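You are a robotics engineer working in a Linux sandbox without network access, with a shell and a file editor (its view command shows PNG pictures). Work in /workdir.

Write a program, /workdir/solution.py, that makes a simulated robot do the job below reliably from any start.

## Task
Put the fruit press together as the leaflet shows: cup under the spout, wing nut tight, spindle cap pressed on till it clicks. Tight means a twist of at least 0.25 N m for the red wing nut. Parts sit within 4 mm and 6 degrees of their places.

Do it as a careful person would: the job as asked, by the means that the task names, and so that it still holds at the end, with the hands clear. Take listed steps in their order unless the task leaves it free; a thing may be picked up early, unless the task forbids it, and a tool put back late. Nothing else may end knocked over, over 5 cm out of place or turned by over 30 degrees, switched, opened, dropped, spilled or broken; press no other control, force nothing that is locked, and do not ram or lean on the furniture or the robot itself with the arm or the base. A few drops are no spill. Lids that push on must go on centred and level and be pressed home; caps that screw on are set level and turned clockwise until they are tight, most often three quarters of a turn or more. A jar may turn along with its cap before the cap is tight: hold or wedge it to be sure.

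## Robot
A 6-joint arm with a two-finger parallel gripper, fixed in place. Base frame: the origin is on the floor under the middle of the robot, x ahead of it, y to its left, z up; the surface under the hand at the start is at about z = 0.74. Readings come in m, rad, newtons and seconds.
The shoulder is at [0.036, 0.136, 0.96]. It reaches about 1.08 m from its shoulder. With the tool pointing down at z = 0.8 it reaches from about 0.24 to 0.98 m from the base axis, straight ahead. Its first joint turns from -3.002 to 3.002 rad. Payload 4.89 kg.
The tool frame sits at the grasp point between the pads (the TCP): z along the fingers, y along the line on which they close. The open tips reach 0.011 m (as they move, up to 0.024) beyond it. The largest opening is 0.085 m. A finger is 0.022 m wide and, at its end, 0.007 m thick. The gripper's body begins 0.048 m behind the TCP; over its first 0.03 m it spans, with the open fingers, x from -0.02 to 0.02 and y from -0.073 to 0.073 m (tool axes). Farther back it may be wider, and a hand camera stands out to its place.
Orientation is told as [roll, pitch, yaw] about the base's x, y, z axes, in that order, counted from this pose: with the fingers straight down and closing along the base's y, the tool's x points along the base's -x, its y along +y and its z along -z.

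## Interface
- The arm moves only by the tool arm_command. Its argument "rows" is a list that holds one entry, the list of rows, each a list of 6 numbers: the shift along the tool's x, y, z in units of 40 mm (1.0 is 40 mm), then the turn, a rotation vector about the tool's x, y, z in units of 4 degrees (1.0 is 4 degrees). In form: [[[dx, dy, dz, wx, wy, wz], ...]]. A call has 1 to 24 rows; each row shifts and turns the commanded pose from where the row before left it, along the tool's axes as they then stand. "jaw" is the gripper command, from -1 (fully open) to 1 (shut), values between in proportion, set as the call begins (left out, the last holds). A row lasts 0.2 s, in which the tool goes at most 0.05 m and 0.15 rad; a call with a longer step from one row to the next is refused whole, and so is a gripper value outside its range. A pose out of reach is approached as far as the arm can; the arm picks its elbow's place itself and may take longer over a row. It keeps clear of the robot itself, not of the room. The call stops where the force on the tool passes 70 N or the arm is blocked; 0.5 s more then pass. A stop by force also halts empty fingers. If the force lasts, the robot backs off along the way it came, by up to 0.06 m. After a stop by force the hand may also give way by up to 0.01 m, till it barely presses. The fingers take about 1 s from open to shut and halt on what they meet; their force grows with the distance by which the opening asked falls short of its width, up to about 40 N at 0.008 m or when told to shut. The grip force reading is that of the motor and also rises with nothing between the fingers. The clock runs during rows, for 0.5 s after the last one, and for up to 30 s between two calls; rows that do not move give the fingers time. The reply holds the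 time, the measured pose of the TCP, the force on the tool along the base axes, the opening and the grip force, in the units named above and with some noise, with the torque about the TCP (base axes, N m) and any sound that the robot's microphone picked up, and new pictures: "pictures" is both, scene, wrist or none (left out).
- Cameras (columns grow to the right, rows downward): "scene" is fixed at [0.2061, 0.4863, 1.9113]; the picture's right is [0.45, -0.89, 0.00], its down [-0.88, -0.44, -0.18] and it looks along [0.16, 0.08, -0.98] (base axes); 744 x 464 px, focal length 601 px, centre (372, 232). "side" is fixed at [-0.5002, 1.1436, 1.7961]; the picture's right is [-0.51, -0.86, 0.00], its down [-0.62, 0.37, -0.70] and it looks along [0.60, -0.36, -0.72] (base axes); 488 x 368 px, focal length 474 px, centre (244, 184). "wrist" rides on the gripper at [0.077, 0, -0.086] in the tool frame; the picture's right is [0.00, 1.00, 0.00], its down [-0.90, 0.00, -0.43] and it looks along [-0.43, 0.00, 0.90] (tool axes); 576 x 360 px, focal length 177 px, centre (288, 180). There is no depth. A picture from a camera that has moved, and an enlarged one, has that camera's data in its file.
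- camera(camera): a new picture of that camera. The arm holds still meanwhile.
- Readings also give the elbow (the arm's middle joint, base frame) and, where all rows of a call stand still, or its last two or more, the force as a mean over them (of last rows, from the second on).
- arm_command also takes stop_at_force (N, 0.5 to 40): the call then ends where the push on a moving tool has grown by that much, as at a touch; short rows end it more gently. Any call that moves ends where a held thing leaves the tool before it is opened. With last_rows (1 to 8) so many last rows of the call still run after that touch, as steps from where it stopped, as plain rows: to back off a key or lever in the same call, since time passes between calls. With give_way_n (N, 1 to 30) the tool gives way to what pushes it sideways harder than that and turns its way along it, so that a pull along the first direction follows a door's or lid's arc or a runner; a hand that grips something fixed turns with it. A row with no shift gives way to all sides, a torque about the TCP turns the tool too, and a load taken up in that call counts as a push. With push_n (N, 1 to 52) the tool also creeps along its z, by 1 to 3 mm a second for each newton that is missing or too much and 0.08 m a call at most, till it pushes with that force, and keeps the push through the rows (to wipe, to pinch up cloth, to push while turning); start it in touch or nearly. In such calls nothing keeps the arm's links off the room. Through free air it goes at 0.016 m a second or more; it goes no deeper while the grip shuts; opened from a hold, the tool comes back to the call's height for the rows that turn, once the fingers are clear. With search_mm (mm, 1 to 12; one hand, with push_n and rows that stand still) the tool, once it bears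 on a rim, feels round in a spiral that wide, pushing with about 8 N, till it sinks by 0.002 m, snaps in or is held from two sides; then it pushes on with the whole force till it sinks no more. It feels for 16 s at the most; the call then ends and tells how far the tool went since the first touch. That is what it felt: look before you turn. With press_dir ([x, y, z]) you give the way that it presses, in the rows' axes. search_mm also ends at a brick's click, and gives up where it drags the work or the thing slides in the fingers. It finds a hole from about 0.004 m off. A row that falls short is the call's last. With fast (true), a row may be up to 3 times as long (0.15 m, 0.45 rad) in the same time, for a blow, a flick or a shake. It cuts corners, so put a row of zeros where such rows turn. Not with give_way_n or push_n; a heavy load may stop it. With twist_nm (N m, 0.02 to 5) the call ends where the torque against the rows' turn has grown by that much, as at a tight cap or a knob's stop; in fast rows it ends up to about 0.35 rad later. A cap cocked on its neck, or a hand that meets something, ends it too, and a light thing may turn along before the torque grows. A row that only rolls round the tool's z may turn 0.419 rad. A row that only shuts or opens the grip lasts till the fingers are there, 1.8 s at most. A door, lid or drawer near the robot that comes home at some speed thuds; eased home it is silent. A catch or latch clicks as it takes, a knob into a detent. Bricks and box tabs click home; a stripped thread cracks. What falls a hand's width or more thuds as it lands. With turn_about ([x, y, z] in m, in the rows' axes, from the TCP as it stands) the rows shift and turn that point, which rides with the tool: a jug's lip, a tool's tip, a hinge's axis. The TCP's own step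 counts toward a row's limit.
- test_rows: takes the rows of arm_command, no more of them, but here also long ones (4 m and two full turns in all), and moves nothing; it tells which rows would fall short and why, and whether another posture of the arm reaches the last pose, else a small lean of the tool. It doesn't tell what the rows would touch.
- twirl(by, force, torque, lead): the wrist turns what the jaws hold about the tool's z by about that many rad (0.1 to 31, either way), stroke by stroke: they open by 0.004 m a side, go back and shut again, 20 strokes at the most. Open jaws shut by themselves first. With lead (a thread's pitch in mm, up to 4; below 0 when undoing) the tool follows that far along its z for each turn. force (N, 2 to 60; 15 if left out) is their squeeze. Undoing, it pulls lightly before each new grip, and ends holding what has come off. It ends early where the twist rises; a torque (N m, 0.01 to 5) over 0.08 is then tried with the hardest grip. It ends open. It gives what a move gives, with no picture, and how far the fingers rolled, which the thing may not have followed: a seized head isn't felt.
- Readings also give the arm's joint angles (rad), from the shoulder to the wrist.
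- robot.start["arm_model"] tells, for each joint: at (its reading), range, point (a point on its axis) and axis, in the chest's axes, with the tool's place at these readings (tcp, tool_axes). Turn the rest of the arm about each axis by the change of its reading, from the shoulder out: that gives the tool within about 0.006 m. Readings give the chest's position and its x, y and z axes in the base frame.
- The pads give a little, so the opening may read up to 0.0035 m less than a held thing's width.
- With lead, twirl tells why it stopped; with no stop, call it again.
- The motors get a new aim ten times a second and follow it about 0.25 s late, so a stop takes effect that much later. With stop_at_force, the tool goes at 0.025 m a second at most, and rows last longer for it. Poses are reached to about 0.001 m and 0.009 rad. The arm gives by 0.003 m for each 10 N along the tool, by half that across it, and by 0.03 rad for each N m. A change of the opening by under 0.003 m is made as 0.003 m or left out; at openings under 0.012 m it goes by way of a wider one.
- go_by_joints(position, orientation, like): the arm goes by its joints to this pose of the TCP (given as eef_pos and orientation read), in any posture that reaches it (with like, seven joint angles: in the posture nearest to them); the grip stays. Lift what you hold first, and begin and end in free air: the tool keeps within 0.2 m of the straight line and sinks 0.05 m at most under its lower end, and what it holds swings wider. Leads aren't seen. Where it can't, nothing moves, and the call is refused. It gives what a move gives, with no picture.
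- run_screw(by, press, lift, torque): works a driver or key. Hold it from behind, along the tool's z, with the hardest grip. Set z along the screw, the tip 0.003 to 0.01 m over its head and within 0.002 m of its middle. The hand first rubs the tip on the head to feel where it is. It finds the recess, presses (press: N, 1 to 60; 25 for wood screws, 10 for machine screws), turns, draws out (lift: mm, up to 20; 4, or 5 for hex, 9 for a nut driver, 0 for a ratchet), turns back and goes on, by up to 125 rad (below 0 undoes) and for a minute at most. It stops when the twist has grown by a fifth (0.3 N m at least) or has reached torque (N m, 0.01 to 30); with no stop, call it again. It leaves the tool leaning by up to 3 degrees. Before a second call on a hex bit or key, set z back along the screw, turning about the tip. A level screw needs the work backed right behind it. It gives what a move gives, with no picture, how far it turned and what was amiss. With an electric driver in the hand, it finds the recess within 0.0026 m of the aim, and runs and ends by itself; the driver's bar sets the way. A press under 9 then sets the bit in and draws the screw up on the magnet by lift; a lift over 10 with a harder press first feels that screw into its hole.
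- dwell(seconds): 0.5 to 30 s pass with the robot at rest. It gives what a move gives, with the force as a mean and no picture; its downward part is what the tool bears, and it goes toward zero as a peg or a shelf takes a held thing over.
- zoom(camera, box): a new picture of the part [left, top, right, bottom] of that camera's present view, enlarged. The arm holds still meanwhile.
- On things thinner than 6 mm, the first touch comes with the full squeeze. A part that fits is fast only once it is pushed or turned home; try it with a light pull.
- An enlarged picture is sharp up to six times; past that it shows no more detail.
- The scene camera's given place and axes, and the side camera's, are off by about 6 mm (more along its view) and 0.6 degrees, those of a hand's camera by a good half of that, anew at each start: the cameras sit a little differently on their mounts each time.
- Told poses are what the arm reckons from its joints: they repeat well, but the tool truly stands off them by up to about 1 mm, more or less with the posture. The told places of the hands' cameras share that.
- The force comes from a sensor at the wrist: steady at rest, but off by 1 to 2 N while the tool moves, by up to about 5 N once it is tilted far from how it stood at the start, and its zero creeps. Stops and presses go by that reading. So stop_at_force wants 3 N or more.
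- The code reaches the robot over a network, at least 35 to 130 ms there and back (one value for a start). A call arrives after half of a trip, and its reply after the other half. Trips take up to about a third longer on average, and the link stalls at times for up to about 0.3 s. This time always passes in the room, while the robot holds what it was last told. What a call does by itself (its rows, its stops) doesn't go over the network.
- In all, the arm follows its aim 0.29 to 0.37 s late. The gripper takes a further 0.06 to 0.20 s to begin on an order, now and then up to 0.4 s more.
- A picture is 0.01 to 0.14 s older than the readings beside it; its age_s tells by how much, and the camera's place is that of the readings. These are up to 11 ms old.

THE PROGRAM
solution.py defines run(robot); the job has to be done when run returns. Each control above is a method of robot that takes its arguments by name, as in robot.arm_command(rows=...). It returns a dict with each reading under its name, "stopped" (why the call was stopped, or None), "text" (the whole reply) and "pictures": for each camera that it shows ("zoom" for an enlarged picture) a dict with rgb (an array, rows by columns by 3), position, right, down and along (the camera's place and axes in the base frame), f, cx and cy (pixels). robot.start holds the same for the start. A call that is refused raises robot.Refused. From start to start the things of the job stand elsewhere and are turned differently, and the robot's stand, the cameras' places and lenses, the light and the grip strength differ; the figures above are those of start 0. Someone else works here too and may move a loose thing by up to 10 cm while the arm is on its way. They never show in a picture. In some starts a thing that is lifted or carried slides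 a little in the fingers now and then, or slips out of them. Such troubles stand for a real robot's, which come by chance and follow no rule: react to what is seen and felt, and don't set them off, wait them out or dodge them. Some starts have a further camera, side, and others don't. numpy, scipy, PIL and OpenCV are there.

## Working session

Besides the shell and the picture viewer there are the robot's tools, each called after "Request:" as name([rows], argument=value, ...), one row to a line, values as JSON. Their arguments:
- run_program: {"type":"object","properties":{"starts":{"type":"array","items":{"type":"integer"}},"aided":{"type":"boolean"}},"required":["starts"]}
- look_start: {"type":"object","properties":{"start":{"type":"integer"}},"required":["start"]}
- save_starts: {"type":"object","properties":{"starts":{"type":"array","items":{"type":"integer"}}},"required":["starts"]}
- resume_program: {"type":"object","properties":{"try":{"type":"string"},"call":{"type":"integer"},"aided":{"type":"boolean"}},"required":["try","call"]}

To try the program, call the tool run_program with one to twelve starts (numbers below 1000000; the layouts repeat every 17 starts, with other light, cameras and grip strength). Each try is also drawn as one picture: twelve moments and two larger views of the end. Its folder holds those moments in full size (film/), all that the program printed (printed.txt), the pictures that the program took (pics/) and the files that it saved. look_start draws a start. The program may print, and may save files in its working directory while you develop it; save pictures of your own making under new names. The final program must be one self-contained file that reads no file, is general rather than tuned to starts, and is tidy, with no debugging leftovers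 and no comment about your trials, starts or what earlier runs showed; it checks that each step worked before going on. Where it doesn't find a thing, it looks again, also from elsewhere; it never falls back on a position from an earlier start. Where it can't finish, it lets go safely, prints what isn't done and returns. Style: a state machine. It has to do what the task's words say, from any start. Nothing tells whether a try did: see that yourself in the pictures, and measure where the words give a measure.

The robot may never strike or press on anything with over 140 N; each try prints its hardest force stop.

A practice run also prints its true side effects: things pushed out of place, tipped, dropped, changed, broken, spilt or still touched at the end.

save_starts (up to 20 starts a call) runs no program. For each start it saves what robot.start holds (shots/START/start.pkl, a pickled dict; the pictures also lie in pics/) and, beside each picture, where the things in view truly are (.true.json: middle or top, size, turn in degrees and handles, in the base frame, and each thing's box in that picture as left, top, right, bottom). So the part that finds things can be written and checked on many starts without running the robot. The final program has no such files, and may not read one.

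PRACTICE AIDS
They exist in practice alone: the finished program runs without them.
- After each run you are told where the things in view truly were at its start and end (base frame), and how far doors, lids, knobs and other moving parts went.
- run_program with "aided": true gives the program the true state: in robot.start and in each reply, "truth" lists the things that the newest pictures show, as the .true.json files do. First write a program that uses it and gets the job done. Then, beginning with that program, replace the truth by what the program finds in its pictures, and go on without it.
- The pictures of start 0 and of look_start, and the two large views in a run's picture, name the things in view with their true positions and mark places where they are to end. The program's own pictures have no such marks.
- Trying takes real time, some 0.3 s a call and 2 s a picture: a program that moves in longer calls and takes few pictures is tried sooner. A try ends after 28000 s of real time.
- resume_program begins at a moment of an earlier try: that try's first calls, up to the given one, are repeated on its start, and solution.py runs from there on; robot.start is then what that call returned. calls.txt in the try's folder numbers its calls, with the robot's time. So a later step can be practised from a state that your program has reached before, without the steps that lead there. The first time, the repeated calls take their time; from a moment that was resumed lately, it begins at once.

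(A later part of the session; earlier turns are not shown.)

```bash
cd /workdir && cat src/00_head.py src/10_geometry.py src/20_models.py
```

```text
"""Assembles the fruit press as its leaflet shows. Lengths are in mm, angles in rad, poses are 4x4 matrices."""
import contextlib
import copy
import functools
import itertools
from collections import Counter, namedtuple
from typing import NamedTuple

import cv2
import numpy as np
from scipy.spatial import ConvexHull
from scipy.spatial.distance import cdist
from scipy.spatial.transform import Rotation
# ---------------------------------------------------------------- geometry

X, Y, Z = np.eye(3)


def unit(v):
    return np.asarray(v, float) / np.linalg.norm(v)


def wrap(angle, period=2 * np.pi):
    return (angle + period / 2) % period - period / 2


def heading(angle):
    return np.array([np.cos(angle), np.sin(angle), 0.0])


def pose(shift=(0, 0, 0), turn=(0, 0, 0)):
    """A 4x4 pose from a shift and a rotation vector."""
    T = np.eye(4)
    T[:3, :3] = cv2.Rodrigues(np.asarray(turn, float))[0]
    T[:3, 3] = shift
    return T


def flat(x, y, z, yaw=0.0):
    return pose((x, y, z), (0, 0, yaw))


def frame(origin, y_axis, z_axis):
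    T = np.eye(4)
    T[:3, :3] = np.c_[np.cross(y_axis, z_axis), y_axis, z_axis]
    T[:3, 3] = origin
    return T


inverse = np.linalg.inv


def carry(T, points):
    return np.asarray(points, float) @ T[:3, :3].T + T[:3, 3]


def shifted(T, by):
    return pose(by) @ T


def turned(T, turn, about):
    """T turned by a rotation vector of the outer frame about a point of that frame."""
    return pose(about, turn) @ pose(-np.asarray(about, float)) @ T


def turn_of(T):
    return Rotation.from_matrix(T[:3, :3]).as_rotvec()


def yaw_of(T):
    return np.arctan2(T[1, 0] - T[0, 1], T[0, 0] + T[1, 1])


def tilt_of(T):
    return np.arccos(np.clip(T[2, 2], -1, 1))


def gap(A, B):
    """Distance and angle between two poses."""
    return np.linalg.norm(A[:3, 3] - B[:3, 3]), np.linalg.norm(turn_of(inverse(A) @ B))


def between(A, B, share):
    T = A @ pose(turn=share * turn_of(inverse(A) @ B))
    T[:3, 3] = A[:3, 3] + share * (B[:3, 3] - A[:3, 3])
    return T


def box(xs, ys, zs):
    return np.array(list(itertools.product(xs, ys, zs)), float)


def prism(outline, zs):
    return np.array([(x, y, z) for x, y in outline for z in zs], float)


def lathe(profile, sides=24, angles=None):
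    """Corners of a convex solid of revolution, from (radius, height) pairs."""
    angles = np.arange(sides) * 2 * np.pi / sides if angles is None else angles
    widen = 1 + (angles[1] - angles[0]) ** 2 / 12
    return np.array([(r * widen * np.cos(a), r * widen * np.sin(a), z) for r, z in profile for a in angles])


def tube(profile, sides=16, skip=0.0):
    """A hollow solid of revolution as convex wedges, open over +-skip about its x axis."""
    cuts = np.linspace(skip, 2 * np.pi - skip, sides + 1)
    return [lathe(profile, angles=cuts[i:i + 2]) for i in range(sides)]


def around(solids, count):
    return [carry(flat(0, 0, 0, 2 * np.pi * i / count), s) for i in range(count) for s in solids]


class Shape:
    """A rigid thing as a union of convex solids, each with the name of its colour. A `screen` has no edges."""

    def __init__(self, **solids):
        self.solids = [np.asarray(s, float) for group in solids.values() for s in group]
        self.colours = np.array([name for name, group in solids.items() for _ in group])
        self.planes, ends, normals, first = [], [], [], 0
        for corners, colour in zip(self.solids, self.colours):
            hull = ConvexHull(corners)
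            _, unique = np.unique(np.round(hull.equations, 4), axis=0, return_index=True)
            self.planes.append(hull.equations[unique])
            face = hull.equations[:, :3]
            for i, neighbours in enumerate(hull.neighbors if colour != 'screen' else ()):
                for k, j in enumerate(neighbours):
                    if j > i and face[i] @ face[j] < 0.9999:
                        ends.append(first + np.delete(hull.simplices[i], k))
                        normals.append((face[i], face[j]))
            first += len(corners)
        self.corners = np.vstack(self.solids)
        self.edge_ends, self.edge_normals = np.array(ends), np.array(normals)
        self.centres = np.array([(s.min(0) + s.max(0)) / 2 for s in self.solids])
        self.halves = np.array([np.ptp(s, axis=0) / 2 for s in self.solids])
        self.radii = np.array([np.linalg.norm(s - c, axis=1).max() for s, c in zip(self.solids, self.centres)])
        self.middle = (self.corners.min(0) + self.corners.max(0)) / 2
        self.radius = np.linalg.norm(self.corners - self.middle, axis=1).max()

    def skeleton(self):
        """Points along the edges, a few mm apart."""
        points = np.vstack([np.linspace(a, b, int(np.linalg.norm(b - a) / 5) + 2) for a, b in self.corners[self.edge_ends]])
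        return points[np.unique(np.round(points / 2.5), axis=0, return_index=True)[1]]

    def with_edges_along(self, line):
        """The shape with only those of its edges that run more or less along a line."""
        spans = np.diff(self.corners[self.edge_ends], axis=1)[:, 0]
        shape, along = copy.copy(self), abs(spans @ line) > 0.3 * np.linalg.norm(spans, axis=1)
        shape.edge_ends, shape.edge_normals = self.edge_ends[along], self.edge_normals[along]
        return shape

    def cast(self, eye, rays):
        """Distance to the first hit of each unit ray, the normal there and the solid hit (-1: none)."""
        depth, normal, solid = np.full(len(rays), np.inf), np.zeros((len(rays), 3)), np.full(len(rays), -1)
        to = self.centres - eye
        near = (to @ rays.T) ** 2 > ((to ** 2).sum(1) - self.radii ** 2)[:, None]
        for i in np.flatnonzero(near.any(1)):
            k, planes = np.flatnonzero(near[i]), self.planes[i]
            slope = rays[k] @ planes[:, :3].T + 1e-12
            t = -(planes[:, :3] @ eye + planes[:, 3]) / slope
            enters = np.where(slope < 0, t, -np.inf)
            face, t_in = enters.argmax(1), enters.max(1)
            hit = (t_in < np.where(slope > 0, t, np.inf).min(1)) & (t_in > 0) & (t_in < depth[k])
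            depth[k[hit]], normal[k[hit]], solid[k[hit]] = t_in[hit], planes[face[hit], :3], i
        return depth, normal, solid

    def distance(self, points, within):
        """A lower bound of each point's distance from the shape, up to `within`; below 0 inside."""
        least = np.full(len(points), float(within))
        near = cdist(self.centres, points) < self.radii[:, None] + within
        for i in np.flatnonzero(near.any(1)):
            k = near[i]
            from_faces = (points[k] @ self.planes[i][:, :3].T + self.planes[i][:, 3]).max(1)
            from_box = np.linalg.norm(np.maximum(abs(points[k] - self.centres[i]) - self.halves[i], 0), axis=1)
            least[k] = np.minimum(least[k], np.where(from_faces > 0, np.maximum(from_faces, from_box), from_faces))
        return least


class Thing:
    """A shape at a place. It may ride on another thing, and it is fitted to pictures about its pivot.

    Its snags are the tool poses from which the hand has tried in vain to take it."""

    def __init__(self, shape, place, kind=None, carrier=None):
        self.shape, self.place, self.kind, self.carrier = shape, place, kind, carrier
        self.pivot, self.snags = inverse(place) @ pose(self.middle), []

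    @property
    def middle(self):
        return carry(self.place, self.shape.middle)

    @property
    def corners(self):
        return carry(self.place, self.shape.corners)

    @property
    def tipped(self):
        return tilt_of(self.place) > 0.9

    @property
    def pinches(self):
        """Those of its kind's pinches that come from above as it lies."""
        return [pinch for pinch in self.kind.pinches if self.place[2, :3] @ pinch.down < -0.65]

    @property
    def lie(self):
        """Which of its kind's rests is most like the way it lies."""
        return np.argmax([rest[2, :3] @ self.place[2, :3] for rest in self.kind.rests])

    @property
    def astray(self):
        """Whether it has fallen over, or on something that isn't meant to bear it."""
        return not self.carrier and (tilt_of(self.place) > 0.1 or self.place[2, 3] > TABLE + 2.5)

    @property
    def bottom(self):
        """The thing itself, or the one on the table that bears it."""
        return self.carrier.bottom if self.carrier else self

    def at(self, place):
        return Thing(self.shape, place, self.kind)

    def cast(self, eye, rays):
        return self.shape.cast(carry(inverse(self.place), eye), rays @ self.place[:3, :3])

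    def distance(self, points, within):
        points = points[np.linalg.norm(points - self.middle, axis=1) < self.shape.radius + within]
        return self.shape.distance(carry(inverse(self.place), points), within).min(initial=within)

    def apart(self, other, within):
        """The room between two things, up to `within`."""
        if np.linalg.norm(self.middle - other.middle) > self.shape.radius + other.shape.radius + within:
            return within
        return min(a.distance(carry(b.place, b.shape.skeleton), within) for a, b in ((self, other), (other, self)))


def joined(base, riders, screens=()):
    """A thing and those that ride on it, as one. Those among the screens only hide what lies behind them."""
    solids = {}
    for thing in [base] + list(riders):
        for colour, solid in zip(thing.shape.colours, thing.shape.solids):
            name = 'screen' if thing in screens else str(colour)
            solids.setdefault(name, []).append(carry(inverse(base.place) @ thing.place, solid))
    return Thing(Shape(**solids), base.place, base.kind)
# ---------------------------------------------------------------- the parts
# Each part is drawn standing on z = 0. The stand's origin lies under the spindle and its x axis points at the cup.

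TABLE = 740.0
THREAD_TOP, SPINDLE_TOP = 198.0, 211.0
STAVE_CIRCLE = 62.0

# A way to take a part: where the pads' lowest point lies, the line on which they close, the way the
# fingers point, the part's width there and the opening with which the hand comes.
Pinch = namedtuple('Pinch', 'tip across down width opening')


class Kind:
    """A sort of part: its shape, in how many turns about z it looks the same (0: in all), its pinches, and by how
    much the fingers are asked to shut on it.

    Each of its tips is a turn by which it may fall over, and the turn at which the hand then lets go of it again.
    What is left of its tilt there, it loses by itself or in a further move."""

    def __init__(self, name, shape, turns, pinches=(), squeeze=8, tips=()):
        def resting(turn):
            middle, corners = carry(pose(turn=turn), shape.middle), carry(pose(turn=turn), shape.corners)
            return pose((*-middle[:2], TABLE - corners[:, 2].min()), turn)

        self.name, self.shape, self.turns, self.pinches, self.squeeze = name, shape, turns, list(pinches), squeeze
        self.rests, self.rightings = zip(*(map(resting, tip) for tip in [(0 * X, 0 * X), *tips]))


def all_round(pinch, count):
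    turns = [flat(0, 0, 0, 2 * np.pi * i / count) for i in range(count)]
    return [Pinch(*(carry(T, v) for v in pinch[:3]), *pinch[3:]) for T in turns]


def spindle():
    return [lathe([(8, 80), (8, THREAD_TOP)]), lathe([(6, THREAD_TOP), (6, SPINDLE_TOP - 1.3), (4.7, SPINDLE_TOP)])]


def stand_shape():
    ring = tube([(27.5, 14), (30.5, 14), (32.2, 19), (29.2, 19)], 24)
    posts = [box((84, 95), (15.1 * s, 20 * s), (80, 97)) for s in (-1, 1)]
    return Shape(oak=[box((-76, 160), (-72, 72), (0, 14))] + [s + 124 * X for s in ring],
                 red=[lathe([(56, 74), (56, 80)], 40), lathe([(46, 14), (46, 19), (42, 22)], 32),
                      lathe([(20, 22), (20, 74)]), box((40, 95), (-20, 20), (74, 80))] + posts,
                 steel=spindle())


def pan_shape():
    wall = tube([(72.9, 0), (76.1, 0), (81.7, 22), (78.5, 22)], 30, skip=0.165)
    floor = tube([(8.5, 0), (74.6, 0), (74.6, 4), (8.5, 4)], 16)
    boss = tube([(8.5, 4), (12, 4), (12, 16), (8.5, 16)], 16)
    ribs = around([box((-2, 2), (10, 48), (4, 10))], 2)
    spout = [box((74, 118.5), (11 * s, 14 * s), (0, 20)) for s in (-1, 1)] + [box((68, 118.5), (-11, 11), (0, 4))]
    return Shape(white=wall + floor + boss + ribs + spout)


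def cage_shape():
    def band(profile):
        return [(r, side * r * np.tan(np.pi / 10), z) for r, z in profile for side in (-1, 1)]

    def hoop(low, top):
        side = np.array([(57, 14.75, low), (67, 14.75, low), (57, 14.75, top - 5), (67, 14.75, top - 5),
                         (55.8, 15.95, top), (68.2, 15.95, top)])
        return [band([(55, low), (57, low), (57, top - 5), (55.8, top), (55, top)]),
                band([(69, low), (67, low), (67, top - 5), (68.2, top), (69, top)]),
                np.vstack([side, carry(flat(0, 0, 0, np.pi / 5), side * (1, -1, 1))])]

    rod = lathe([(1.8, 14), (1.8, 54)], 8) + 65.7 * heading(np.pi / 10)
    return Shape(iron=around(hoop(0, 14) + hoop(54, 66) + [rod], 10))


def board_shape():
    def arc(first, last, count):
        return [53.3 * heading(a)[:2] for a in np.linspace(first, last, count)]

    notch, end = np.arcsin(13 / 53.3), np.arccos(2.5 / 53.3)
    wing = prism([(2.5, 13)] + arc(notch, end, 9), (0, 14))
    middle = prism([(13, 13), (13, -13)] + arc(-notch, notch, 4), (0, 14))
    ridges = [np.vstack([box((18, 38), foot, (36, 39)), box((18, 38), top, (42,))])
              for foot, top in (((-35, -30.5), (-35, -32)), ((-9.5, 9.5), (-8, 8)), ((30.5, 35), (32, 35)))]
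    return Shape(oak=[wing, wing * (1, -1, 1), middle, box((18, 38), (-35, 35), (14, 36))] + ridges)


def nut_shape():
    wing = [(x, side * (7 - (x - 14) * 0.07), z) for side in (-1, 1)
            for x, z in ((14, 2.5), (46, 10), (46, 24), (40, 26), (14, 19))]
    return Shape(red=tube([(8, 0), (16, 0), (16, 20), (8, 20)], 24) + around([wing], 2))


def leaflet_shape():
    """The sheet leans back along +x. Low ridges stand for the lines between its panels, patches for the drawings."""
    lines = [prism([(0, y - 1), (-0.4, y), (0, y + 1)], (6, 265)) for y in (-102.5, 0, 102.5)]
    lines += [prism([(0, z - 1), (-0.4, z), (0, z + 1)], (-205, 205))[:, (0, 2, 1)] for z in (92, 178, 265)]
    patch = np.vstack([box((0,), (-28, 28), (-20, 20)), -0.5 * X])
    drawings = [patch + (0, y, z) for y in (-154, -51, 51, 154) for z in (33, 120, 206)]
    lean = pose((0, 0, 5), (0, np.pi / 6, 0))
    return Shape(white=[carry(lean, solid) for solid in [box((0, 0.5), (-210, 210), (0, 297))] + lines],
                 ink=[carry(lean, solid) for solid in drawings])


def rim_pinches():
    """The pan's wall has twenty flats, and the pads hold it steady only on the middle of one."""
    lean = np.radians(14.3)
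    rim = Pinch(np.array([75.9, 0, 6.5]), heading(0) * np.cos(lean) - Z * np.sin(lean),
                -heading(0) * np.sin(lean) - Z * np.cos(lean), 2.7, 22)
    return all_round(rim, 20)[2:-1]


STAND = Kind('stand', stand_shape(), 1, [Pinch(140 * Z, heading(a), -Z, 14, 40) for a in (-0.4, 0, 0.4)])
SPINDLE_END = Shape(steel=[np.maximum(solid, (-9, -9, THREAD_TOP - 10)) for solid in spindle()])
BUILT_UP = Shape(bulk=[lathe([(90, 75), (90, 110), (77, 180), (50, 222)]), box((70, 160), (-36, 36), (14, 108))])
LEAFLET = Kind('leaflet', leaflet_shape(), 1)
RACK = Kind('rack', Shape(walnut=[box((-117, 117), (-41.5, 41.5), (0, 28))]), 2)
RACK_SLOTS = [flat(45 * i, 24 * j, 8) for j in (-1, 1) for i in range(-2, 3)]
CUP = Kind('cup', Shape(blue=tube([(22.5, 0), (25, 0), (28, 52), (25.5, 52)], 24) + [lathe([(24, 0), (24, 3)])]), 0,
           all_round(Pinch(30 * Z, Y, -Z, 55, 76), 12)[:6] + [Pinch(np.array([0, -10, 40]), X, -Y, 55, 76)],
           squeeze=4, tips=[(1.513 * X, 0 * X)])
PAN = Kind('pan', pan_shape(), 1, rim_pinches())
CAGE = Kind('cage', cage_shape(), 10, all_round(Pinch(np.array([62, 0, 52.5]), X, -Z, 14, 32), 10))
STAVE = Kind('stave', Shape(pine=[np.vstack([box((-14, 14), (-4.5, 4.5), (4, 88)), box((-12, 12), (-2.5, 2.5), (0,))])]), 2,
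             [Pinch(70 * Z, Y, -Z, 9, 24), Pinch(66 * Z, X, -Z, 28, 44)]
             + [Pinch(np.array([0, -3, z]), X, -Y, 28, 44) for z in (74, 56, 40)], tips=[(np.pi / 2 * X, 0 * X)])
BOARD = Kind('board', board_shape(), 1,
             [Pinch(np.array([28, 0, 17]), X, -Z, 20, 42), Pinch(np.array([26, 0, 17]), Y, -Z, 70, 85),
              Pinch(np.array([20.3, 0, 38.9]), Y, unit((-0.873, 0, 0.487)), 70, 85),
              Pinch(np.array([37.5, 0, 36]), Y, unit((0.873, 0, 0.487)), 70, 85)],
             tips=[(-2.08 * Y, -0.5 * Y), (2.07 * Y, 0.5 * Y)])
BOARD_TOOTH = Pinch(np.array([20.5, 0, 34.3]), Y, unit((-0.05, 0, -1)), 19, 31)
BLOCK = Kind('block', Shape(walnut=[box((-38, 38), (-10, 10), (0, 38))]), 2,
             [Pinch(np.array([23 * s, 0, 18]), Y, unit((-0.08 * s, 0, -1)), 20, 28) for s in (-1, 0, 1)]
             + [Pinch(8 * Z, X, -Z, 76, 85), Pinch(np.array([0, -7, 19]), X, -Y, 76, 85),
                Pinch(np.array([0, -7, 19]), Z, -Y, 38, 54)], tips=[(np.pi / 2 * X, 0 * X)])
PLATE = Kind('plate', Shape(black=tube([(8.7, 0), (38, 0), (38, 6), (8.7, 6)], 24)
                            + tube([(8.7, 6), (15, 6), (15, 22), (8.7, 22)], 24)), 0,
             all_round(Pinch(8.5 * Z, Y, -Z, 30, 50), 12)[:6] + all_round(Pinch(14 * Z, Y, Z, 76, 85), 12)[:6],
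             tips=[(np.pi * Y, 1.3 * Y)])
NUT = Kind('wing nut', nut_shape(), 2,
           [Pinch(4 * Z, Y, -Z, 32, 52), Pinch(np.array([0, 2, 10]), Z, -Y, 20, 36), Pinch(10 * Z, Y, Z, 32, 42)],
           tips=[(np.pi / 2 * X, 0.72 * X), (2.64 * X, 1.3 * Y), (np.pi * X, 1.3 * Y)])
CAP = Kind('cap', Shape(black=[lathe([(11, 0), (11, 12), (8, 15)])]), 0,
           all_round(Pinch(2 * Z, Y, -Z, 22, 42), 12)[:6] + all_round(Pinch(np.array([0, 4, 13]), X, Z, 22, 38), 12)
           + [Pinch(np.array([0, -9, 14.5]), X, -Y, 22, 38), Pinch(np.array([0, -7, 7.5]), Z, -Y, 15, 28)],
           tips=[(np.pi / 2 * X, 0 * X), (np.pi * X, np.pi / 2 * X)])
```

```bash
cd /workdir && cat src/30_robot_model.py src/40_vision.py; cat dev/c7.py dev/ed.py dev/drop.py dev/resume.py
```

```text
# ---------------------------------------------------------------- the robot's build

SHOULDER = np.array([60.0, 0.0, 960.0])
UPPER_ARM, FOREARM, SIDE_OFFSET, WRIST_LINK, TOOL_LENGTH = 425.0, 392.0, 134.0, 100.0, 242.0
WRIST_RADIUS, FOREARM_RADIUS = 54.0, 72.0
REACH = 811.0
ROLL_RANGE = 2.95
FULL_OPENING = 85.3
CAMERA_MOUNT = pose((76.7, 0, -86.0), (0, -np.arcsin(0.4303), 0)) @ flat(0, 0, 0, np.pi / 2)

Posture = namedtuple('Posture', 'swing stretch roll joints')


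def posture(tool):
    """The arm for a tool pose: first joint, distance from shoulder to wrist, last joint, and where the joints lie."""
    wrist = tool[:3, 3] - TOOL_LENGTH * tool[:3, 2] - SHOULDER
    swing = np.arctan2(wrist[1], wrist[0]) - np.arcsin(SIDE_OFFSET / max(np.hypot(*wrist[:2]), SIDE_OFFSET))
    side = heading(swing + np.pi / 2)
    back = unit(np.cross(side, tool[:3, 2]))
    knuckle = wrist + WRIST_LINK * back
    end = knuckle - SIDE_OFFSET * side
    stretch = np.linalg.norm(end)
    along = min((UPPER_ARM ** 2 - FOREARM ** 2 + stretch ** 2) / (2 * stretch), UPPER_ARM)
    elbow = (along * end + np.sqrt(UPPER_ARM ** 2 - along ** 2) * np.cross(end, side)) / stretch
    roll = -np.arctan2(np.cross(tool[:3, 0], back) @ tool[:3, 2], tool[:3, 0] @ back)
    return Posture(swing, stretch, roll, SHOULDER + np.array([wrist + 90 * tool[:3, 2], wrist, knuckle, end, elbow]))


def reachable(tool):
    arm = posture(tool)
    return 300 < arm.stretch < REACH and abs(arm.roll) < ROLL_RANGE and tool[2, 2] < -0.4


def drawn_in(tool):
    """The pose, moved toward the robot as far as it takes to reach it."""
    for _ in range(100):
        arm = posture(tool)
        if arm.stretch < REACH:
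            break
        tool = shifted(tool, -4 * heading(arm.swing))
    return tool


def fingertip(opening):
    """How far the fingers' ends lie beyond the TCP."""
    return np.sqrt(57.5 ** 2 - (37 - (FULL_OPENING - opening) / 2) ** 2) - 33


@functools.lru_cache(maxsize=None)
def hand_shape(opening):
    half, tip = opening / 2, fingertip(opening)

    def link(first, last, radius, depths):
        return [(side * depth, y + radius * np.cos(a), z + radius * np.sin(a)) for side in (-1, 1)
                for (y, z), depth in zip((first, last), depths) for a in (np.arange(8) + 0.5) * np.pi / 4]

    pad = [(side * x, y, z) for side in (-1, 1) for y in (half, half + 6.6)
           for x, z in ((11, tip - 37.5), (11, tip - 2.5), (8.5, tip))]
    joint, pin = (half + 8.3, tip - 44.5), (half + 26, tip - 50.5)
    finger = [pad, box((-7.3, 7.3), (half + 6.6, half + 13.8), (tip - 38, tip - 6)), link(joint, pin, 6, (7.5, 7.5)),
              link(joint, (13.2, -77.5), 6, (13.5, 20)), link(pin, (61, tip - 94 - opening / 15), 6, (13, 13))]
    body = [np.vstack([box((-12, 12), (-22, 22), (-49,)), box((-24, 24), (-42, 42), (-83, -100))]),
            lathe([(38, -95), (38, -150)], 12), box((-54, -32), (-17, 17), (-121, -82))]
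    stalk = [box((30, 95), (-13, 13), (-125, -88))]
    return Shape(black=around(finger, 2) + body, camera=stalk)
# ---------------------------------------------------------------- seeing

# Bounds on log(red / green), log(blue / green) and log(brightness), each counted from the room's grey.
COLOURS = {
    'red': ((0.6, -0.5, -2.5), (2.5, 0.25, 1)),
    'blue': ((-2, 0.15, -3.5), (-0.1, 2, 1)),
    'oak': ((0.17, -0.6, -1.8), (0.42, -0.26, 0.3)),
    'walnut': ((0.18, -0.33, -1.8), (0.55, -0.09, 0.1)),
    'pine': ((0.05, -0.4, -1), (0.21, -0.15, 0.7)),
    'white': ((-0.08, -0.16, 0.05), (0.1, 0.05, 2)),
    'ink': ((0.02, -0.6, -2), (2.5, -0.07, 0.15)),
    'iron': ((-0.12, -0.1, -1.6), (0.1, 0.14, -0.27)),
    'black': ((-0.25, -0.3, -9), (0.25, 0.3, -1.1)),
}
LOOKALIKES = [{'black', 'iron'}, {'oak', 'walnut', 'pine'}, {'red'}, {'blue'}, {'white'}]

# How far a thing may stand from where it is thought to be, along and about its pivot's axes, which three of
# these six ways are searched, and the offsets from which the search sets out.
Play = namedtuple('Play', 'spread ways starts', defaults=[[np.eye(4)]])
ON_TABLE = Play(np.array([15, 15, 0.01, 1e-4, 1e-4, 0.2]), [0, 1, 5])
SEATED = Play(np.array([1.5, 1.5, 0.01, 0.01, 0.01, 0.05]), [0, 1, 5])
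THREADED = Play(np.array([0.5, 0.5, 5, 0.01, 0.01, 0.2]), [0, 2, 5],
                [flat(0, 0, up, i * np.pi / 16) for up in (-4, 0, 4) for i in range(-8, 8)])
ANY_WAY = Play(np.array([6, 6, 6, 0.08, 0.08, 0.15]), [0, 1, 2])
PROPPED = Play(np.array([15, 15, 15, 0.3, 0.3, 0.3]), [0, 1, 2])
UPRIGHT = Play(np.array([3, 3, 0.01, 1e-4, 1e-4, 1e-4]), [0, 1, 5])
CAMERA_PLAY = np.array([4, 4, 4, 0.007, 0.007, 0.007])

Sighting = namedtuple('Sighting', 'mark thing')
LIKELY, SURE = 0.3, 0.5


def grey_of(picture):
    return np.median(np.log(picture['rgb'].reshape(-1, 3) + 6.0), axis=0)


def camera_pose(picture):
    axes = Rotation.from_matrix(np.c_[picture['right'], picture['down'], picture['along']])
    return pose(1000 * np.asarray(picture['position']), axes.as_rotvec())


def sample(image, pixels):
    """The image's values at sub-pixel places of any array shape; 0 outside it."""
    rows = pixels.reshape(len(pixels), -1, 2).astype(np.float32)
    return cv2.remap(image, rows, None, cv2.INTER_LINEAR).reshape(pixels.shape[:-1] + image.shape[2:])


class View:
    """A picture, its camera, and the things such as the hand that stand in its way."""

    def __init__(self, picture, correction, grey, screens=()):
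        self.place = camera_pose(picture) @ correction
        self.focal, self.centre = picture['f'], np.array([picture['cx'], picture['cy']]) - 0.5
        self.rgb, self.grey, self.screens = picture['rgb'].astype(np.float32), grey, list(screens)
        self.size = np.array(self.rgb.shape[1::-1])
        self.tint, self.memo = None, {}
        logs = cv2.GaussianBlur(np.log(self.rgb + 20), (0, 0), 0.9)
        self.slopes = cv2.Sobel(logs, -1, 1, 0, scale=0.1125), cv2.Sobel(logs, -1, 0, 1, scale=0.1125)

    @property
    def eye(self):
        return self.place[:3, 3]

    def project(self, points):
        local = carry(inverse(self.place), points)
        return local[..., :2] / np.maximum(local[..., 2:], 1.0) * self.focal + self.centre

    def rays(self, pixels):
        rays = np.c_[(pixels - self.centre) / self.focal, np.ones(len(pixels))] @ self.place[:3, :3].T
        return rays / np.linalg.norm(rays, axis=1)[:, None]

    def shows(self, pixels):
        return ((pixels > 3) & (pixels < self.size - 4)).all(-1)

    def scale(self, thing):
        """Pixels to the mm at a thing."""
        return self.focal / np.linalg.norm(thing.middle - self.eye)

    def edges(self, blur):
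        """Per pixel, the edges' direction there as cosine and sine of the doubled angle, times their clearness."""
        if blur not in self.memo:
            along_x, along_y = self.slopes
            doubled = np.dstack([(along_y ** 2 - along_x ** 2).sum(2), -2 * (along_x * along_y).sum(2)])
            doubled /= np.linalg.norm(doubled, axis=2, keepdims=True) + 0.05 ** 2
            self.memo[blur] = cv2.GaussianBlur(doubled, (0, 0), blur)
        return self.memo[blur]

    def tones(self):
        """Per pixel, the three numbers by which colours are told."""
        logs = np.log(cv2.GaussianBlur(self.rgb, (0, 0), 1) + 6) - self.grey
        return np.float32(logs @ np.array([[1, -1, 0], [0, -1, 1], [1 / 3, 1 / 3, 1 / 3]]).T)

    def colour(self, name, shade=0.0):
        """A mask of the pixels that have that colour, allowing for so much of shade or shine."""
        if (name, shade) not in self.memo:
            low, high = np.array(COLOURS[name]) + [(0, 0, -shade), (0, 0, shade / 2)]
            self.memo[name, shade] = cv2.inRange(self.tones, low, high).astype(np.float32) / 255
        return self.memo[name, shade]

    def tinted(self, thing):
        """The view with only those edges that have the thing's hue on one side. In shade a hue may stray farther."""
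        view, points = copy.copy(self), surface(self, thing)[0]
        if len(points):
            tone = np.median(sample(self.tones, self.project(points)), axis=0)
            leeway = max(0.5 * np.linalg.norm(tone[:2]), 0.15) * (1 + np.clip(tone[2] - self.tones[..., 2], 0, 1))
            apart = np.linalg.norm(self.tones[..., :2] - tone[:2], axis=2) / leeway
            view.tint = cv2.GaussianBlur(1 / (1 + apart ** 6), (0, 0), 1.5)
        return view

    def cover(self, things):
        """A mask of the pixels that these things and the screens fill."""
        mask = np.zeros(self.rgb.shape[:2], np.uint8)
        for thing in list(things) + self.screens:
            for corners in (carry(thing.place, solid) for solid in thing.shape.solids):
                if ((corners - self.eye) @ self.place[:3, 2]).min() > 10:
                    cv2.fillConvexPoly(mask, cv2.convexHull(np.round(self.project(corners)).astype(np.int32)), 1)
        return mask

    def unhidden(self, points, others):
        """Which of the points lie in the picture with nothing in front of them."""
        free = self.shows(self.project(points))
        away = np.linalg.norm(points - self.eye, axis=1)
        rays = (points - self.eye) / away[:, None]
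        for other in self.screens + list(others):
            to = other.middle - self.eye
            near = free & ((rays @ to) ** 2 > to @ to - other.shape.radius ** 2)
            if near.any():
                free[near] = other.cast(self.eye, rays[near])[0] > away[near] - 1.5
        return free


class Outline:
    """Points on those edges of a thing that a view shows, in the thing's own frame."""

    def __init__(self, view, thing, others=(), most=500, spacing=3):
        self.view, self.thing = view, thing
        shape, eye = thing.shape, carry(inverse(thing.place), view.eye)
        first, last = shape.corners[shape.edge_ends.T]
        facing = np.einsum('ekc,ec->ek', shape.edge_normals, eye - first) > 0
        sharp = shape.edge_normals.prod(1).sum(1) < 0.93
        edges = np.flatnonzero((facing[:, 0] != facing[:, 1]) | (sharp & facing.any(1)))
        first, span = first[edges], (last - first)[edges]
        lengths = np.linalg.norm(np.cross(span, first - eye), axis=1) / ((first - eye) ** 2).sum(1) * view.focal
        ends = np.cumsum(lengths)
        marks = np.arange(1, ends[-1], max(spacing, ends[-1] / most / 4))
        k = np.searchsorted(ends, marks)
        points, span = first[k] + span[k] * (1 - (ends[k] - marks) / lengths[k])[:, None], span[k]

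        # An edge is real, and not a seam between two solids, where depth or slope differs on its two sides.
        side = np.cross(points - eye, span)
        side *= 0.04 / np.linalg.norm(side, axis=1)[:, None]
        rays = np.vstack([points + side, points - side]) - eye
        away = np.linalg.norm(rays, axis=1)
        depth, normal, _ = shape.cast(eye, rays / away[:, None])
        behind, normal = (depth - away).reshape(2, -1), normal.reshape(2, -1, 3)
        real = (abs(behind.min(0)) < 0.6) & ((behind.max(0) > 2) | (normal.prod(0).sum(1) < 0.87))
        points, span = points[real], span[real]
        seen = view.unhidden(carry(thing.place, points), [other for other in others if other is not thing])
        self.points, self.tangents = points[seen], span[seen] / np.linalg.norm(span[seen], axis=1)[:, None]
        self.seen = seen.sum() / max(len(seen), 1)

    def pixels(self):
        """Where the points lie in the picture, and the edges' normals there."""
        pixels = self.view.project(carry(self.thing.place, self.points))
        along = self.view.project(carry(self.thing.place, self.points + 0.01 * self.tangents)) - pixels
        return pixels, along[:, ::-1] * (-1, 1) / (np.linalg.norm(along, axis=1)[:, None] + 1e-12)

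    def match(self, reach):
        """For each point: the picture's normal, how many pixels along it the real edge lies, and its weight."""
        pixels, normals = self.pixels()
        steps = np.arange(-2 * reach, 2 * reach + 0.1, 0.5)
        line = pixels[:, None] + steps[:, None] * normals[:, None]
        beside = 1.5 * normals[:, None, ::-1] * (-1, 1)
        slopes = [sum(sample(slope, line + k * beside) for k in (-1, 0, 1)) / 3 for slope in self.view.slopes]
        profile = np.linalg.norm(slopes[0] * normals[:, :1, None] + slopes[1] * normals[:, 1:, None], axis=-1)
        aligned = (profile ** 2 / (np.square(slopes).sum((0, 3)) + 1e-9))[:, 1:-1] ** 4
        left, here, right = profile[:, :-2], profile[:, 1:-1], profile[:, 2:]
        peak = (here >= left) * (here > right) * aligned
        if self.view.tint is not None:
            peak *= np.maximum(*(sample(self.view.tint, line[:, 1:-1] + k * normals[:, None]) for k in (-3, 3)))
        merit = peak * here / (here + 0.08) * np.exp(-0.5 * (steps[1:-1] / reach) ** 2)
        best = np.arange(len(merit)), merit.argmax(1)
        left, here, right = left[best], here[best], right[best]
        offsets = steps[1:-1][best[1]] + 0.25 * ((left - right) / np.minimum(left - 2 * here + right, -1e-9)).clip(-1, 1)
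        return normals, offsets, peak[best] * here ** 2 / (here ** 2 + 0.03 ** 2)

    def support(self):
        """The share of the outline under which the picture has an edge."""
        if len(self.points) < 8:
            return 0.0
        leeway = max(1.0, 0.5 * self.view.scale(self.thing))
        _, offsets, weights = self.match(leeway)
        return np.mean(np.exp(-(offsets / leeway) ** 4) * np.sqrt(weights))


def fit(things, views, others, play, reaches=(1.5, 1, 0.7, 0.5), camera_play=None):
    """Moves the things till their outlines lie on the views' edges, which are sought within each reach in turn.

    With camera_play the views' common camera moves too, and its move is returned."""
    def states():
        return [thing.place @ thing.pivot for thing in things] + [camera]

    camera = np.eye(4)
    priors = states()
    spreads = np.concatenate([play.spread] * len(things) + [np.full(6, 1e-9) if camera_play is None else camera_play])
    for turn, reach in enumerate(reaches):
        if turn % 3 == 0:
            outlines = [(i, Outline(view, thing, others)) for i, thing in enumerate(things) for view in views]
        moved = [inverse(prior) @ now for prior, now in zip(priors, states())]
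        normal = np.diag(spreads ** -2.0)
        pull = -np.concatenate([np.r_[T[:3, 3], turn_of(T)] for T in moved]) / spreads ** 2
        for i, outline in outlines:
            if len(outline.points) < 8:
                continue
            view, thing = outline.view, outline.thing
            pixels = np.clip(reach * view.scale(thing), 1.2, 30)
            across, offsets, weights = outline.match(pixels)
            weights *= (1 + (offsets / (0.7 * pixels)) ** 2) ** -2 / pixels ** 2
            relative = inverse(view.place) @ thing.place
            local = carry(relative, outline.points)
            rate = np.c_[across, -(across * local[:, :2]).sum(1) / local[:, 2]] * view.focal / local[:, 2:]
            own = rate @ (relative @ thing.pivot)[:3, :3]
< truncated lines 289-308 >
...st(itertools.product(range(-3, 4), repeat=3))
    grid[:, 3:] /= max(40, np.linalg.norm(points, axis=1).max(initial=0))
    while len(points) >= 8 and spacing > max(0.4, 0.4 / scale):
        steps = spacing * grid
        moved = points @ Rotation.from_rotvec(-steps[:, 3:]).as_matrix() + steps[:, None, :3]
        edges = sample(view.edges(np.ceil(spacing * scale) / 2), view.project(carry(thing.place @ thing.pivot, moved)))
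        merit = -((edges @ (1, -1j)) * (outline.pixels()[1] @ (1, 1j)) ** 2).real.mean(1)
        best = steps[np.argmax(merit - 1e-4 * np.linalg.norm(grid, axis=1))]
        thing.place = thing.place @ thing.pivot @ pose(best[:3], best[3:]) @ inverse(thing.pivot)
        spacing /= 3


def surface(view, thing, others=(), most=60):
    """Points on the thing's visible surface, and the names of their colours."""
    corners = view.project(thing.corners).clip(0, view.size)
    pixels = np.stack(np.meshgrid(*np.linspace(corners.min(0), corners.max(0), most).T), -1).reshape(-1, 2)
    rays = view.rays(pixels)
    depth, _, solid = thing.cast(view.eye, rays)
    hit = (solid >= 0) & np.isin(thing.shape.colours[solid], list(COLOURS))
    points, names = view.eye + rays[hit] * depth[hit, None], thing.shape.colours[solid[hit]]
    seen = view.unhidden(points, [other for other in others if other is not thing])
    return points[seen], names[seen]


def colour_share(view, thing, others=()):
    """The share of the thing's visible surface that has the right colour."""
    points, names = surface(view, thing, others, 30)
    right = [sample(view.colour(name, 0.5), view.project(points[names == name])).sum() for name in set(names)]
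    return sum(right) / max(len(points), 1)


def marks_from_above(thing, step):
    """What the thing shows from straight above: per channel, points about its middle and their values."""
    size = int(2 * thing.shape.radius / step) + 4
    above = dict(position=(thing.middle + 1e4 * Z) / 1000, right=X, down=-Y, along=-Z, f=1e4 / step,
                 cx=size / 2 + 4, cy=size / 2 + 4, rgb=np.zeros((size + 8, size + 8, 3)))
    view = View(above, np.eye(4), 0)
    points, names = surface(view, thing)
    counts = Counter(names)
    marks = {name: (points[names == name], np.full(count, 1 / count / len(counts))) for name, count in counts.items()}
    outline = Outline(view, thing, spacing=0.7)
    along = outline.tangents @ thing.place[:3, :3].T @ (1, 1j, 0)
    marks['edge'] = carry(thing.place, outline.points), along ** 2 / len(along)
    return {name: (points - thing.middle * (1, 1, 0), values) for name, (points, values) in marks.items()}


def guesses(view, thing, known, area, step, count):
    """The places in an area (centre, radius) where the view's colours and edges best resemble the thing's."""
    half = int(thing.shape.radius / step) + 2
    cells = int(area[1] / step) + half
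    offsets = np.arange(-cells, cells + 1) * step
    ground = np.stack(np.meshgrid(area[0][0] + offsets, area[0][1] + offsets, [0]), -1)[:, :, 0]
    unexplained = 1 - view.cover(known)
    blur = step * view.focal / np.linalg.norm(view.eye - (*area[0][:2], TABLE)) / 2

    def plan(name, height):
        pixels = view.project(ground + height * Z)
        if name != 'edge':
            image = sample(view.colour(name) * unexplained, pixels)
            return image - 0.8 * cv2.GaussianBlur(image, (0, 0), half / 3)
        edges = sample(view.edges(blur) * unexplained[..., None], pixels) @ (1, 1j)
        x_axis = np.gradient(pixels, axis=1) @ (1, 1j)
        return max(1, blur) * edges * np.exp(-2j * np.angle(x_axis))

    turns = thing.kind.turns if tilt_of(thing.place) < 0.3 else 1
    yaws = wrap(np.arange(0, 40, turns or 40) * np.pi / 20) / (turns or 1)
    if thing.kind is LEAFLET:
        yaws = np.arctan2(area[0][1], area[0][0]) + np.linspace(-0.9, 0.9, 29)
    merit = np.zeros((len(yaws),) + ground.shape[:2], np.float32)
    for name, (points, values) in marks_from_above(thing, step).items():
        levels = np.round(points[:, 2] / (4 * step))
        for level in set(levels):
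            image, layer = plan(name, points[levels == level, 2].mean()), levels == level
            for i, yaw in enumerate(yaws):
                column, row, _ = np.round(carry(flat(0, 0, 0, yaw), points[layer]) / step + half).astype(int).T
                kernel = np.zeros((2 * half + 1,) * 2, complex)
                np.add.at(kernel, (row, column), values[layer] * np.exp(2j * yaw * (name == 'edge')))
                merit[i] += cv2.filter2D(np.float32(image.real), -1, kernel.real)
                if name == 'edge':
                    merit[i] -= cv2.filter2D(np.float32(image.imag), -1, kernel.imag)

    merit *= np.hypot(*np.meshgrid(offsets, offsets)) < area[1]
    found = []
    while len(found) < count and merit.max() > 0.15:
        i, row, column = np.unravel_index(merit.argmax(), merit.shape)
        found.append(flat(*ground[row, column, :2], 0, yaws[i]) @ shifted(thing.place, -thing.middle * (1, 1, 0)))
        apart = abs(np.arange(len(yaws)) - i)
        merit[np.ix_(np.minimum(apart, len(yaws) - apart) <= len(yaws) // 8,
                     abs(offsets - offsets[row]) < half * step / 2, abs(offsets - offsets[column]) < half * step / 2)] = 0
    return found


def likeness(view, thing, others):
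    """From 0 to 1, how well the view bears out that the thing is at its place."""
    outline = Outline(view, thing, others)
    return outline.support() * np.sqrt(colour_share(view, thing, others)) * min(1, 2 * outline.seen)


def refined(view, thing, others, play, span):
    """A copy of the thing, fitted to the view within a span of its place, with its likeness."""
    trial = copy.copy(thing)
    settle(trial, view, others, play, span)
    fit([trial], [view], others, play)
    if not thing.kind.turns:
        trial.place = trial.place @ flat(0, 0, 0, -yaw_of(inverse(thing.place) @ trial.place))
    return Sighting(likeness(view, trial, others), trial)


def in_hand(view, part, tool, opening):
    """The likeliest sighting of a held part, which may have slid down between the pads or turned on them."""
    def sighting(place, reaches):
        held = Thing(crosswise, place)
        held.pivot = inverse(part.place) @ pads
        fit([held], [view], (), Play(np.array([creep, 0.3, 3, sway, 0.06, sway]), []), reaches)
        mark = Outline(view, held).support() * sample(view.tint, view.project(carry(held.place, face))).mean() ** 2
        slide = held.place @ held.pivot
        doubt = np.linalg.norm((slide - pads)[:3, 3] * (0.025, 0.025, 0.005)) + 0.5 * gap(pads, slide)[1]
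        return Sighting(mark - doubt, part.at(held.place))

    view, face = view.tinted(part), carry(inverse(part.place), surface(view, part)[0])
    pads, across = tool @ pose((fingertip(opening) - 8) * Z), part.place[:3, :3].T @ tool[:3, 1]
    crosswise, sway = part.shape.with_edges_along(across), np.ptp(part.shape.corners @ across) / 4000
    creep = 0.6 if part.kind is BLOCK else 2
    turns = [turn * Y for turn in (0, -0.04, 0.04, -0.08, 0.08)] + [sway * way for way in (X, -X, Z, -Z) if sway > 0.02]
    starts = [shifted(pads @ pose(turn=turn) @ inverse(pads) @ part.place, -down * Z)
              for down in (0, 3, 6, 9) for turn in turns]
    best = likeliest([sighting(place, (2.5, 2, 1.5, 1, 0.7, 0.5)) for place in starts])
    return likeliest([best, sighting(best.thing.place, (4, 3, 2, 1.5, 1, 0.7, 0.5))])


def let_down(view, part, others, play, height):
    """The likeliest sighting of a part that was let go at its place, but may be caught up to so high, or aslant."""
    seated = likeliest([refined(view, part, others, play, 0)]
                       + [refined(view, part.at(part.place @ start), others, play, 4) for start in play.starts])
    if not height:
        return seated
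    starts = [pose(up * Z, 0.09 * way) for up in np.arange(2, height, 5) for way in (0 * X, X, -X, Y, -Y)]
    mark, caught = likeliest([refined(view, part.at(part.place @ start), others, ANY_WAY, 4) for start in starts])
    offset = inverse(part.place) @ caught.place
    unseated = offset[2, 3] > 3.5 or tilt_of(offset) > 0.06
    return Sighting(mark, caught) if unseated and mark > seated.mark + 0.17 else seated


def detect(view, thing, known, area, count=5):
    """Sightings of a resting thing wherever in the area the view may show it."""
    step = max(2.0, thing.shape.radius / 25)
    return [refined(view, thing.at(place), known, ON_TABLE, max(1.5 * step, 0.08 * thing.shape.radius))
            for place in guesses(view, thing, known, area, step, count)]


def fallen(views, part, others, area):
    """The likeliest sighting, in views from several sides, of a part that lies on the table or propped on something."""
    def sighting(place, play=PROPPED, reaches=(8, 6, 4, 3, 2, 1.5, 1, 0.7, 0.5)):
        trial = part.at(place)
        fit([trial], views, twins, play, reaches)
        touch = min([trial.corners[:, 2].min() - TABLE] + [trial.apart(other, 5) for other in others])
        marks = sorted(likeness(view, trial, others) for view in views) if -2.5 < touch < 4 else [0]
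        askew = trial.place[2, :3] @ part.kind.rests[trial.lie][2, :3] < 0.995
        return Sighting(np.mean(marks[-2:]) - 0.08 * askew, trial)

    def seeds(height, known):
        found = [(seen, view.eye) for view in views for rest in part.kind.rests
                 for seen in detect(view, part.at(shifted(rest, height * Z)), known, area)]
        return sorted(found, key=lambda seed: -seed[0].mark)

    hues = next(hues for hues in LOOKALIKES if part.shape.colours[0] in hues)
    twins, found = [other for other in others if other.shape.colours[0] in hues], seeds(0, others)[:8]
    level = likeliest([Sighting(0, part)]
                      + [sighting(seen.thing.place, ON_TABLE, (2, 1.5, 1, 0.7, 0.5)) for seen, _ in found])
    if level.mark > SURE and all(level.thing.apart(other, 3) >= 3 for other in others):
        return level
    starts = []
    for (_, seen), eye in found[:2] + seeds(20, twins)[:4]:
        ray = (eye - seen.middle) / (eye - seen.middle)[2]
        starts += [shifted(turned(seen.place, 0.3 * way, seen.middle), (TABLE + up - seen.corners[:, 2].min()) * ray)
                   for up in (6, 16, 28) for way in (0 * X, X, -X, Y, -Y)]
    propped = likeliest([level] + [sighting(place) for place in starts])
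    lies = [part.at(flat(0, 0, 0, yaw) @ rest) for rest in part.kind.rests for yaw in np.arange(8) * np.pi / 4]
    propped = likeliest([propped] + [sighting(shifted(lie.place, propped.thing.middle - lie.middle)) for lie in lies])
    return propped if propped.mark > level.mark + 0.05 else level


def likeliest(sightings):
    return max(sightings, key=lambda sighting: sighting.mark)
from truth import *
import time
from multiprocessing import Pool
def one(r):
    S=pickle.load(open(r+'/views.pkl','rb')); out=[]; rng=np.random.default_rng(1); fake=[]
    for c in sorted(S):
        n=S[c]['name']
        if not('square' in n or 'carry' in n and n.split()[0] in('pan','board','^board','block','plate','wing','cap')): continue
        view,_,held=shot(r,c); view.screens+=held; j=job_at(r,c-1); w=j.world; stand=w.first(STAND); riders=w.riders(stand)
        if np.linalg.norm((view.eye-stand.place[:3,3])[:2])>25: continue
        def go(place):
            res=[]
            for off in [0*X]+[2*heading(a) for a in np.arange(6)*np.pi/3]:
                end=Thing(SPINDLE_END,shifted(place,off)); settle(end,view,riders,UPRIGHT,1.5); fit([end],[view],riders,UPRIGHT,(1,.7,.5,.5))
                res.append(Sighting(Outline(view,end,riders).support(),end))
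            return likeliest(res)
        t=time.time(); m,end=go(stand.place); t=time.time()-t; out.append('%s %.2f(%.1f)'%(n[:2],m,np.linalg.norm(end.middle-carry(stand.place,SPINDLE_END.middle))))
        fake+=[go(shifted(stand.place,d*heading(rng.uniform(0,7))))[0] for d in (10,15,25,40,70)]
    return r[-12:]+' '+' '.join(out)+' | fake %s %.1fs'%(np.round(np.sort(fake)[-4:],2),t)
R=sorted(sum((glob.glob('/workdir/runs/%s_*'%a) for a in sys.argv[1:]),[]))
with Pool(2) as p:
    for l in p.imap(one,R): print(l,flush=True)
def sub(f,a,b,n=1):
    f='/workdir/'+f; s=open(f).read(); assert s.count(a)>=1,(f,a); open(f,'w').write(s.replace(a,b) if n==0 else s.replace(a,b,n))
def method(f,name,new,indent='    '):
    """replace a def (to the next def/class/comment at the same or lower indent)"""
    import re
    f='/workdir/'+f; s=open(f).read(); a=s.index('\n'+indent+'def '+name+'(')+1
    m=re.search(r'\n\n+(?=%s(def |@|# )|class |def |# |[A-Z_]+ = )'%indent if indent else r'\n\n+(?=\S)',s[a:]); b=a+m.start() if m else len(s.rstrip('\n'))
    open(f,'w').write(s[:a]+new.strip('\n')+s[b:] if new.strip() else s[:a].rstrip('\n')+s[b:])
G,M,R,V,P,A,W,J=['src/%s.py'%n for n in '10_geometry 20_models 30_robot_model 40_vision 50_planning 60_arm 65_world 70_job'.split()]
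# DEV['drops'] = [(kind name, fall height, turn in the part's frame)]: lets the part fall on the way
_carry = Job.carry
def _dropping(self):
    D = DEV.get('drops')
    if D and D[0][0] == self.part.kind.name and self.step.base and self.step.base is not RACK:
        _, up, turn = D.pop(0); arm = self.arm; things = self.world.things; wide = min(self.hold.pinch.width + 14, 85)
        arm.rise(80); P = arm.tool @ self.load.place; options = []
        for s in (1, -1):
            for yaw in (0, .8, -.8, 1.6, -1.6):
                mid = self.load.at(P).middle
                T = turned(turned(arm.tool, P[:3, :3] @ (s * np.array(turn, float)), mid), yaw * Z, mid)
                if reachable(T) and room(T, wide, things, self.load) > 5:
                    d = 0
                    while room(shifted(T, -(d + 3) * Z), wide, things, self.load) > 4 and self.load.at(shifted(T, -d * Z) @ self.load.place).corners[:, 2].min() > TABLE + up: d += 3
                    options.append((d - 3 * abs(yaw), d, T))
        _, d, T = max(options, key=lambda o: o[0], default=(0, 80, arm.tool))
        arm.move(T); arm.move(shifted(T, -d * Z), speed=80); print('!dropped', self.part.kind.name, len(options), round(self.load.at(arm.tool @ self.load.place).corners[:, 2].min() - TABLE))
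        arm.open_to(wide); arm.send([STILL] * 4)
        raise Interrupted('drop')
    return _carry(self)
Job.carry = _dropping
# usage: resume.py run call [state] [extra python]  -> builds solution.py that resumes there
import sys,glob,pickle,base64,subprocess
r=sorted(glob.glob(f'/workdir/runs/{sys.argv[1]}*'),key=len)[0]; S=pickle.load(open(r+'/states.pkl','rb')); c=int(sys.argv[2])
d=dict(S[c],calls=c)
s="DEV['resume'] = %r\n"%base64.b64encode(pickle.dumps(d))
if len(sys.argv)>3 and sys.argv[3]: s+="DEV['state'] = %r\n"%sys.argv[3]
if len(sys.argv)>4: s+=sys.argv[4]+'\n'
open('/workdir/dev/_resume.py','w').write(s)
subprocess.run(['/workdir/dev/build.sh','dev/hooks.py','dev/_resume.py']+sys.argv[5:]); print(r,c,d['state'],d['step'])
```

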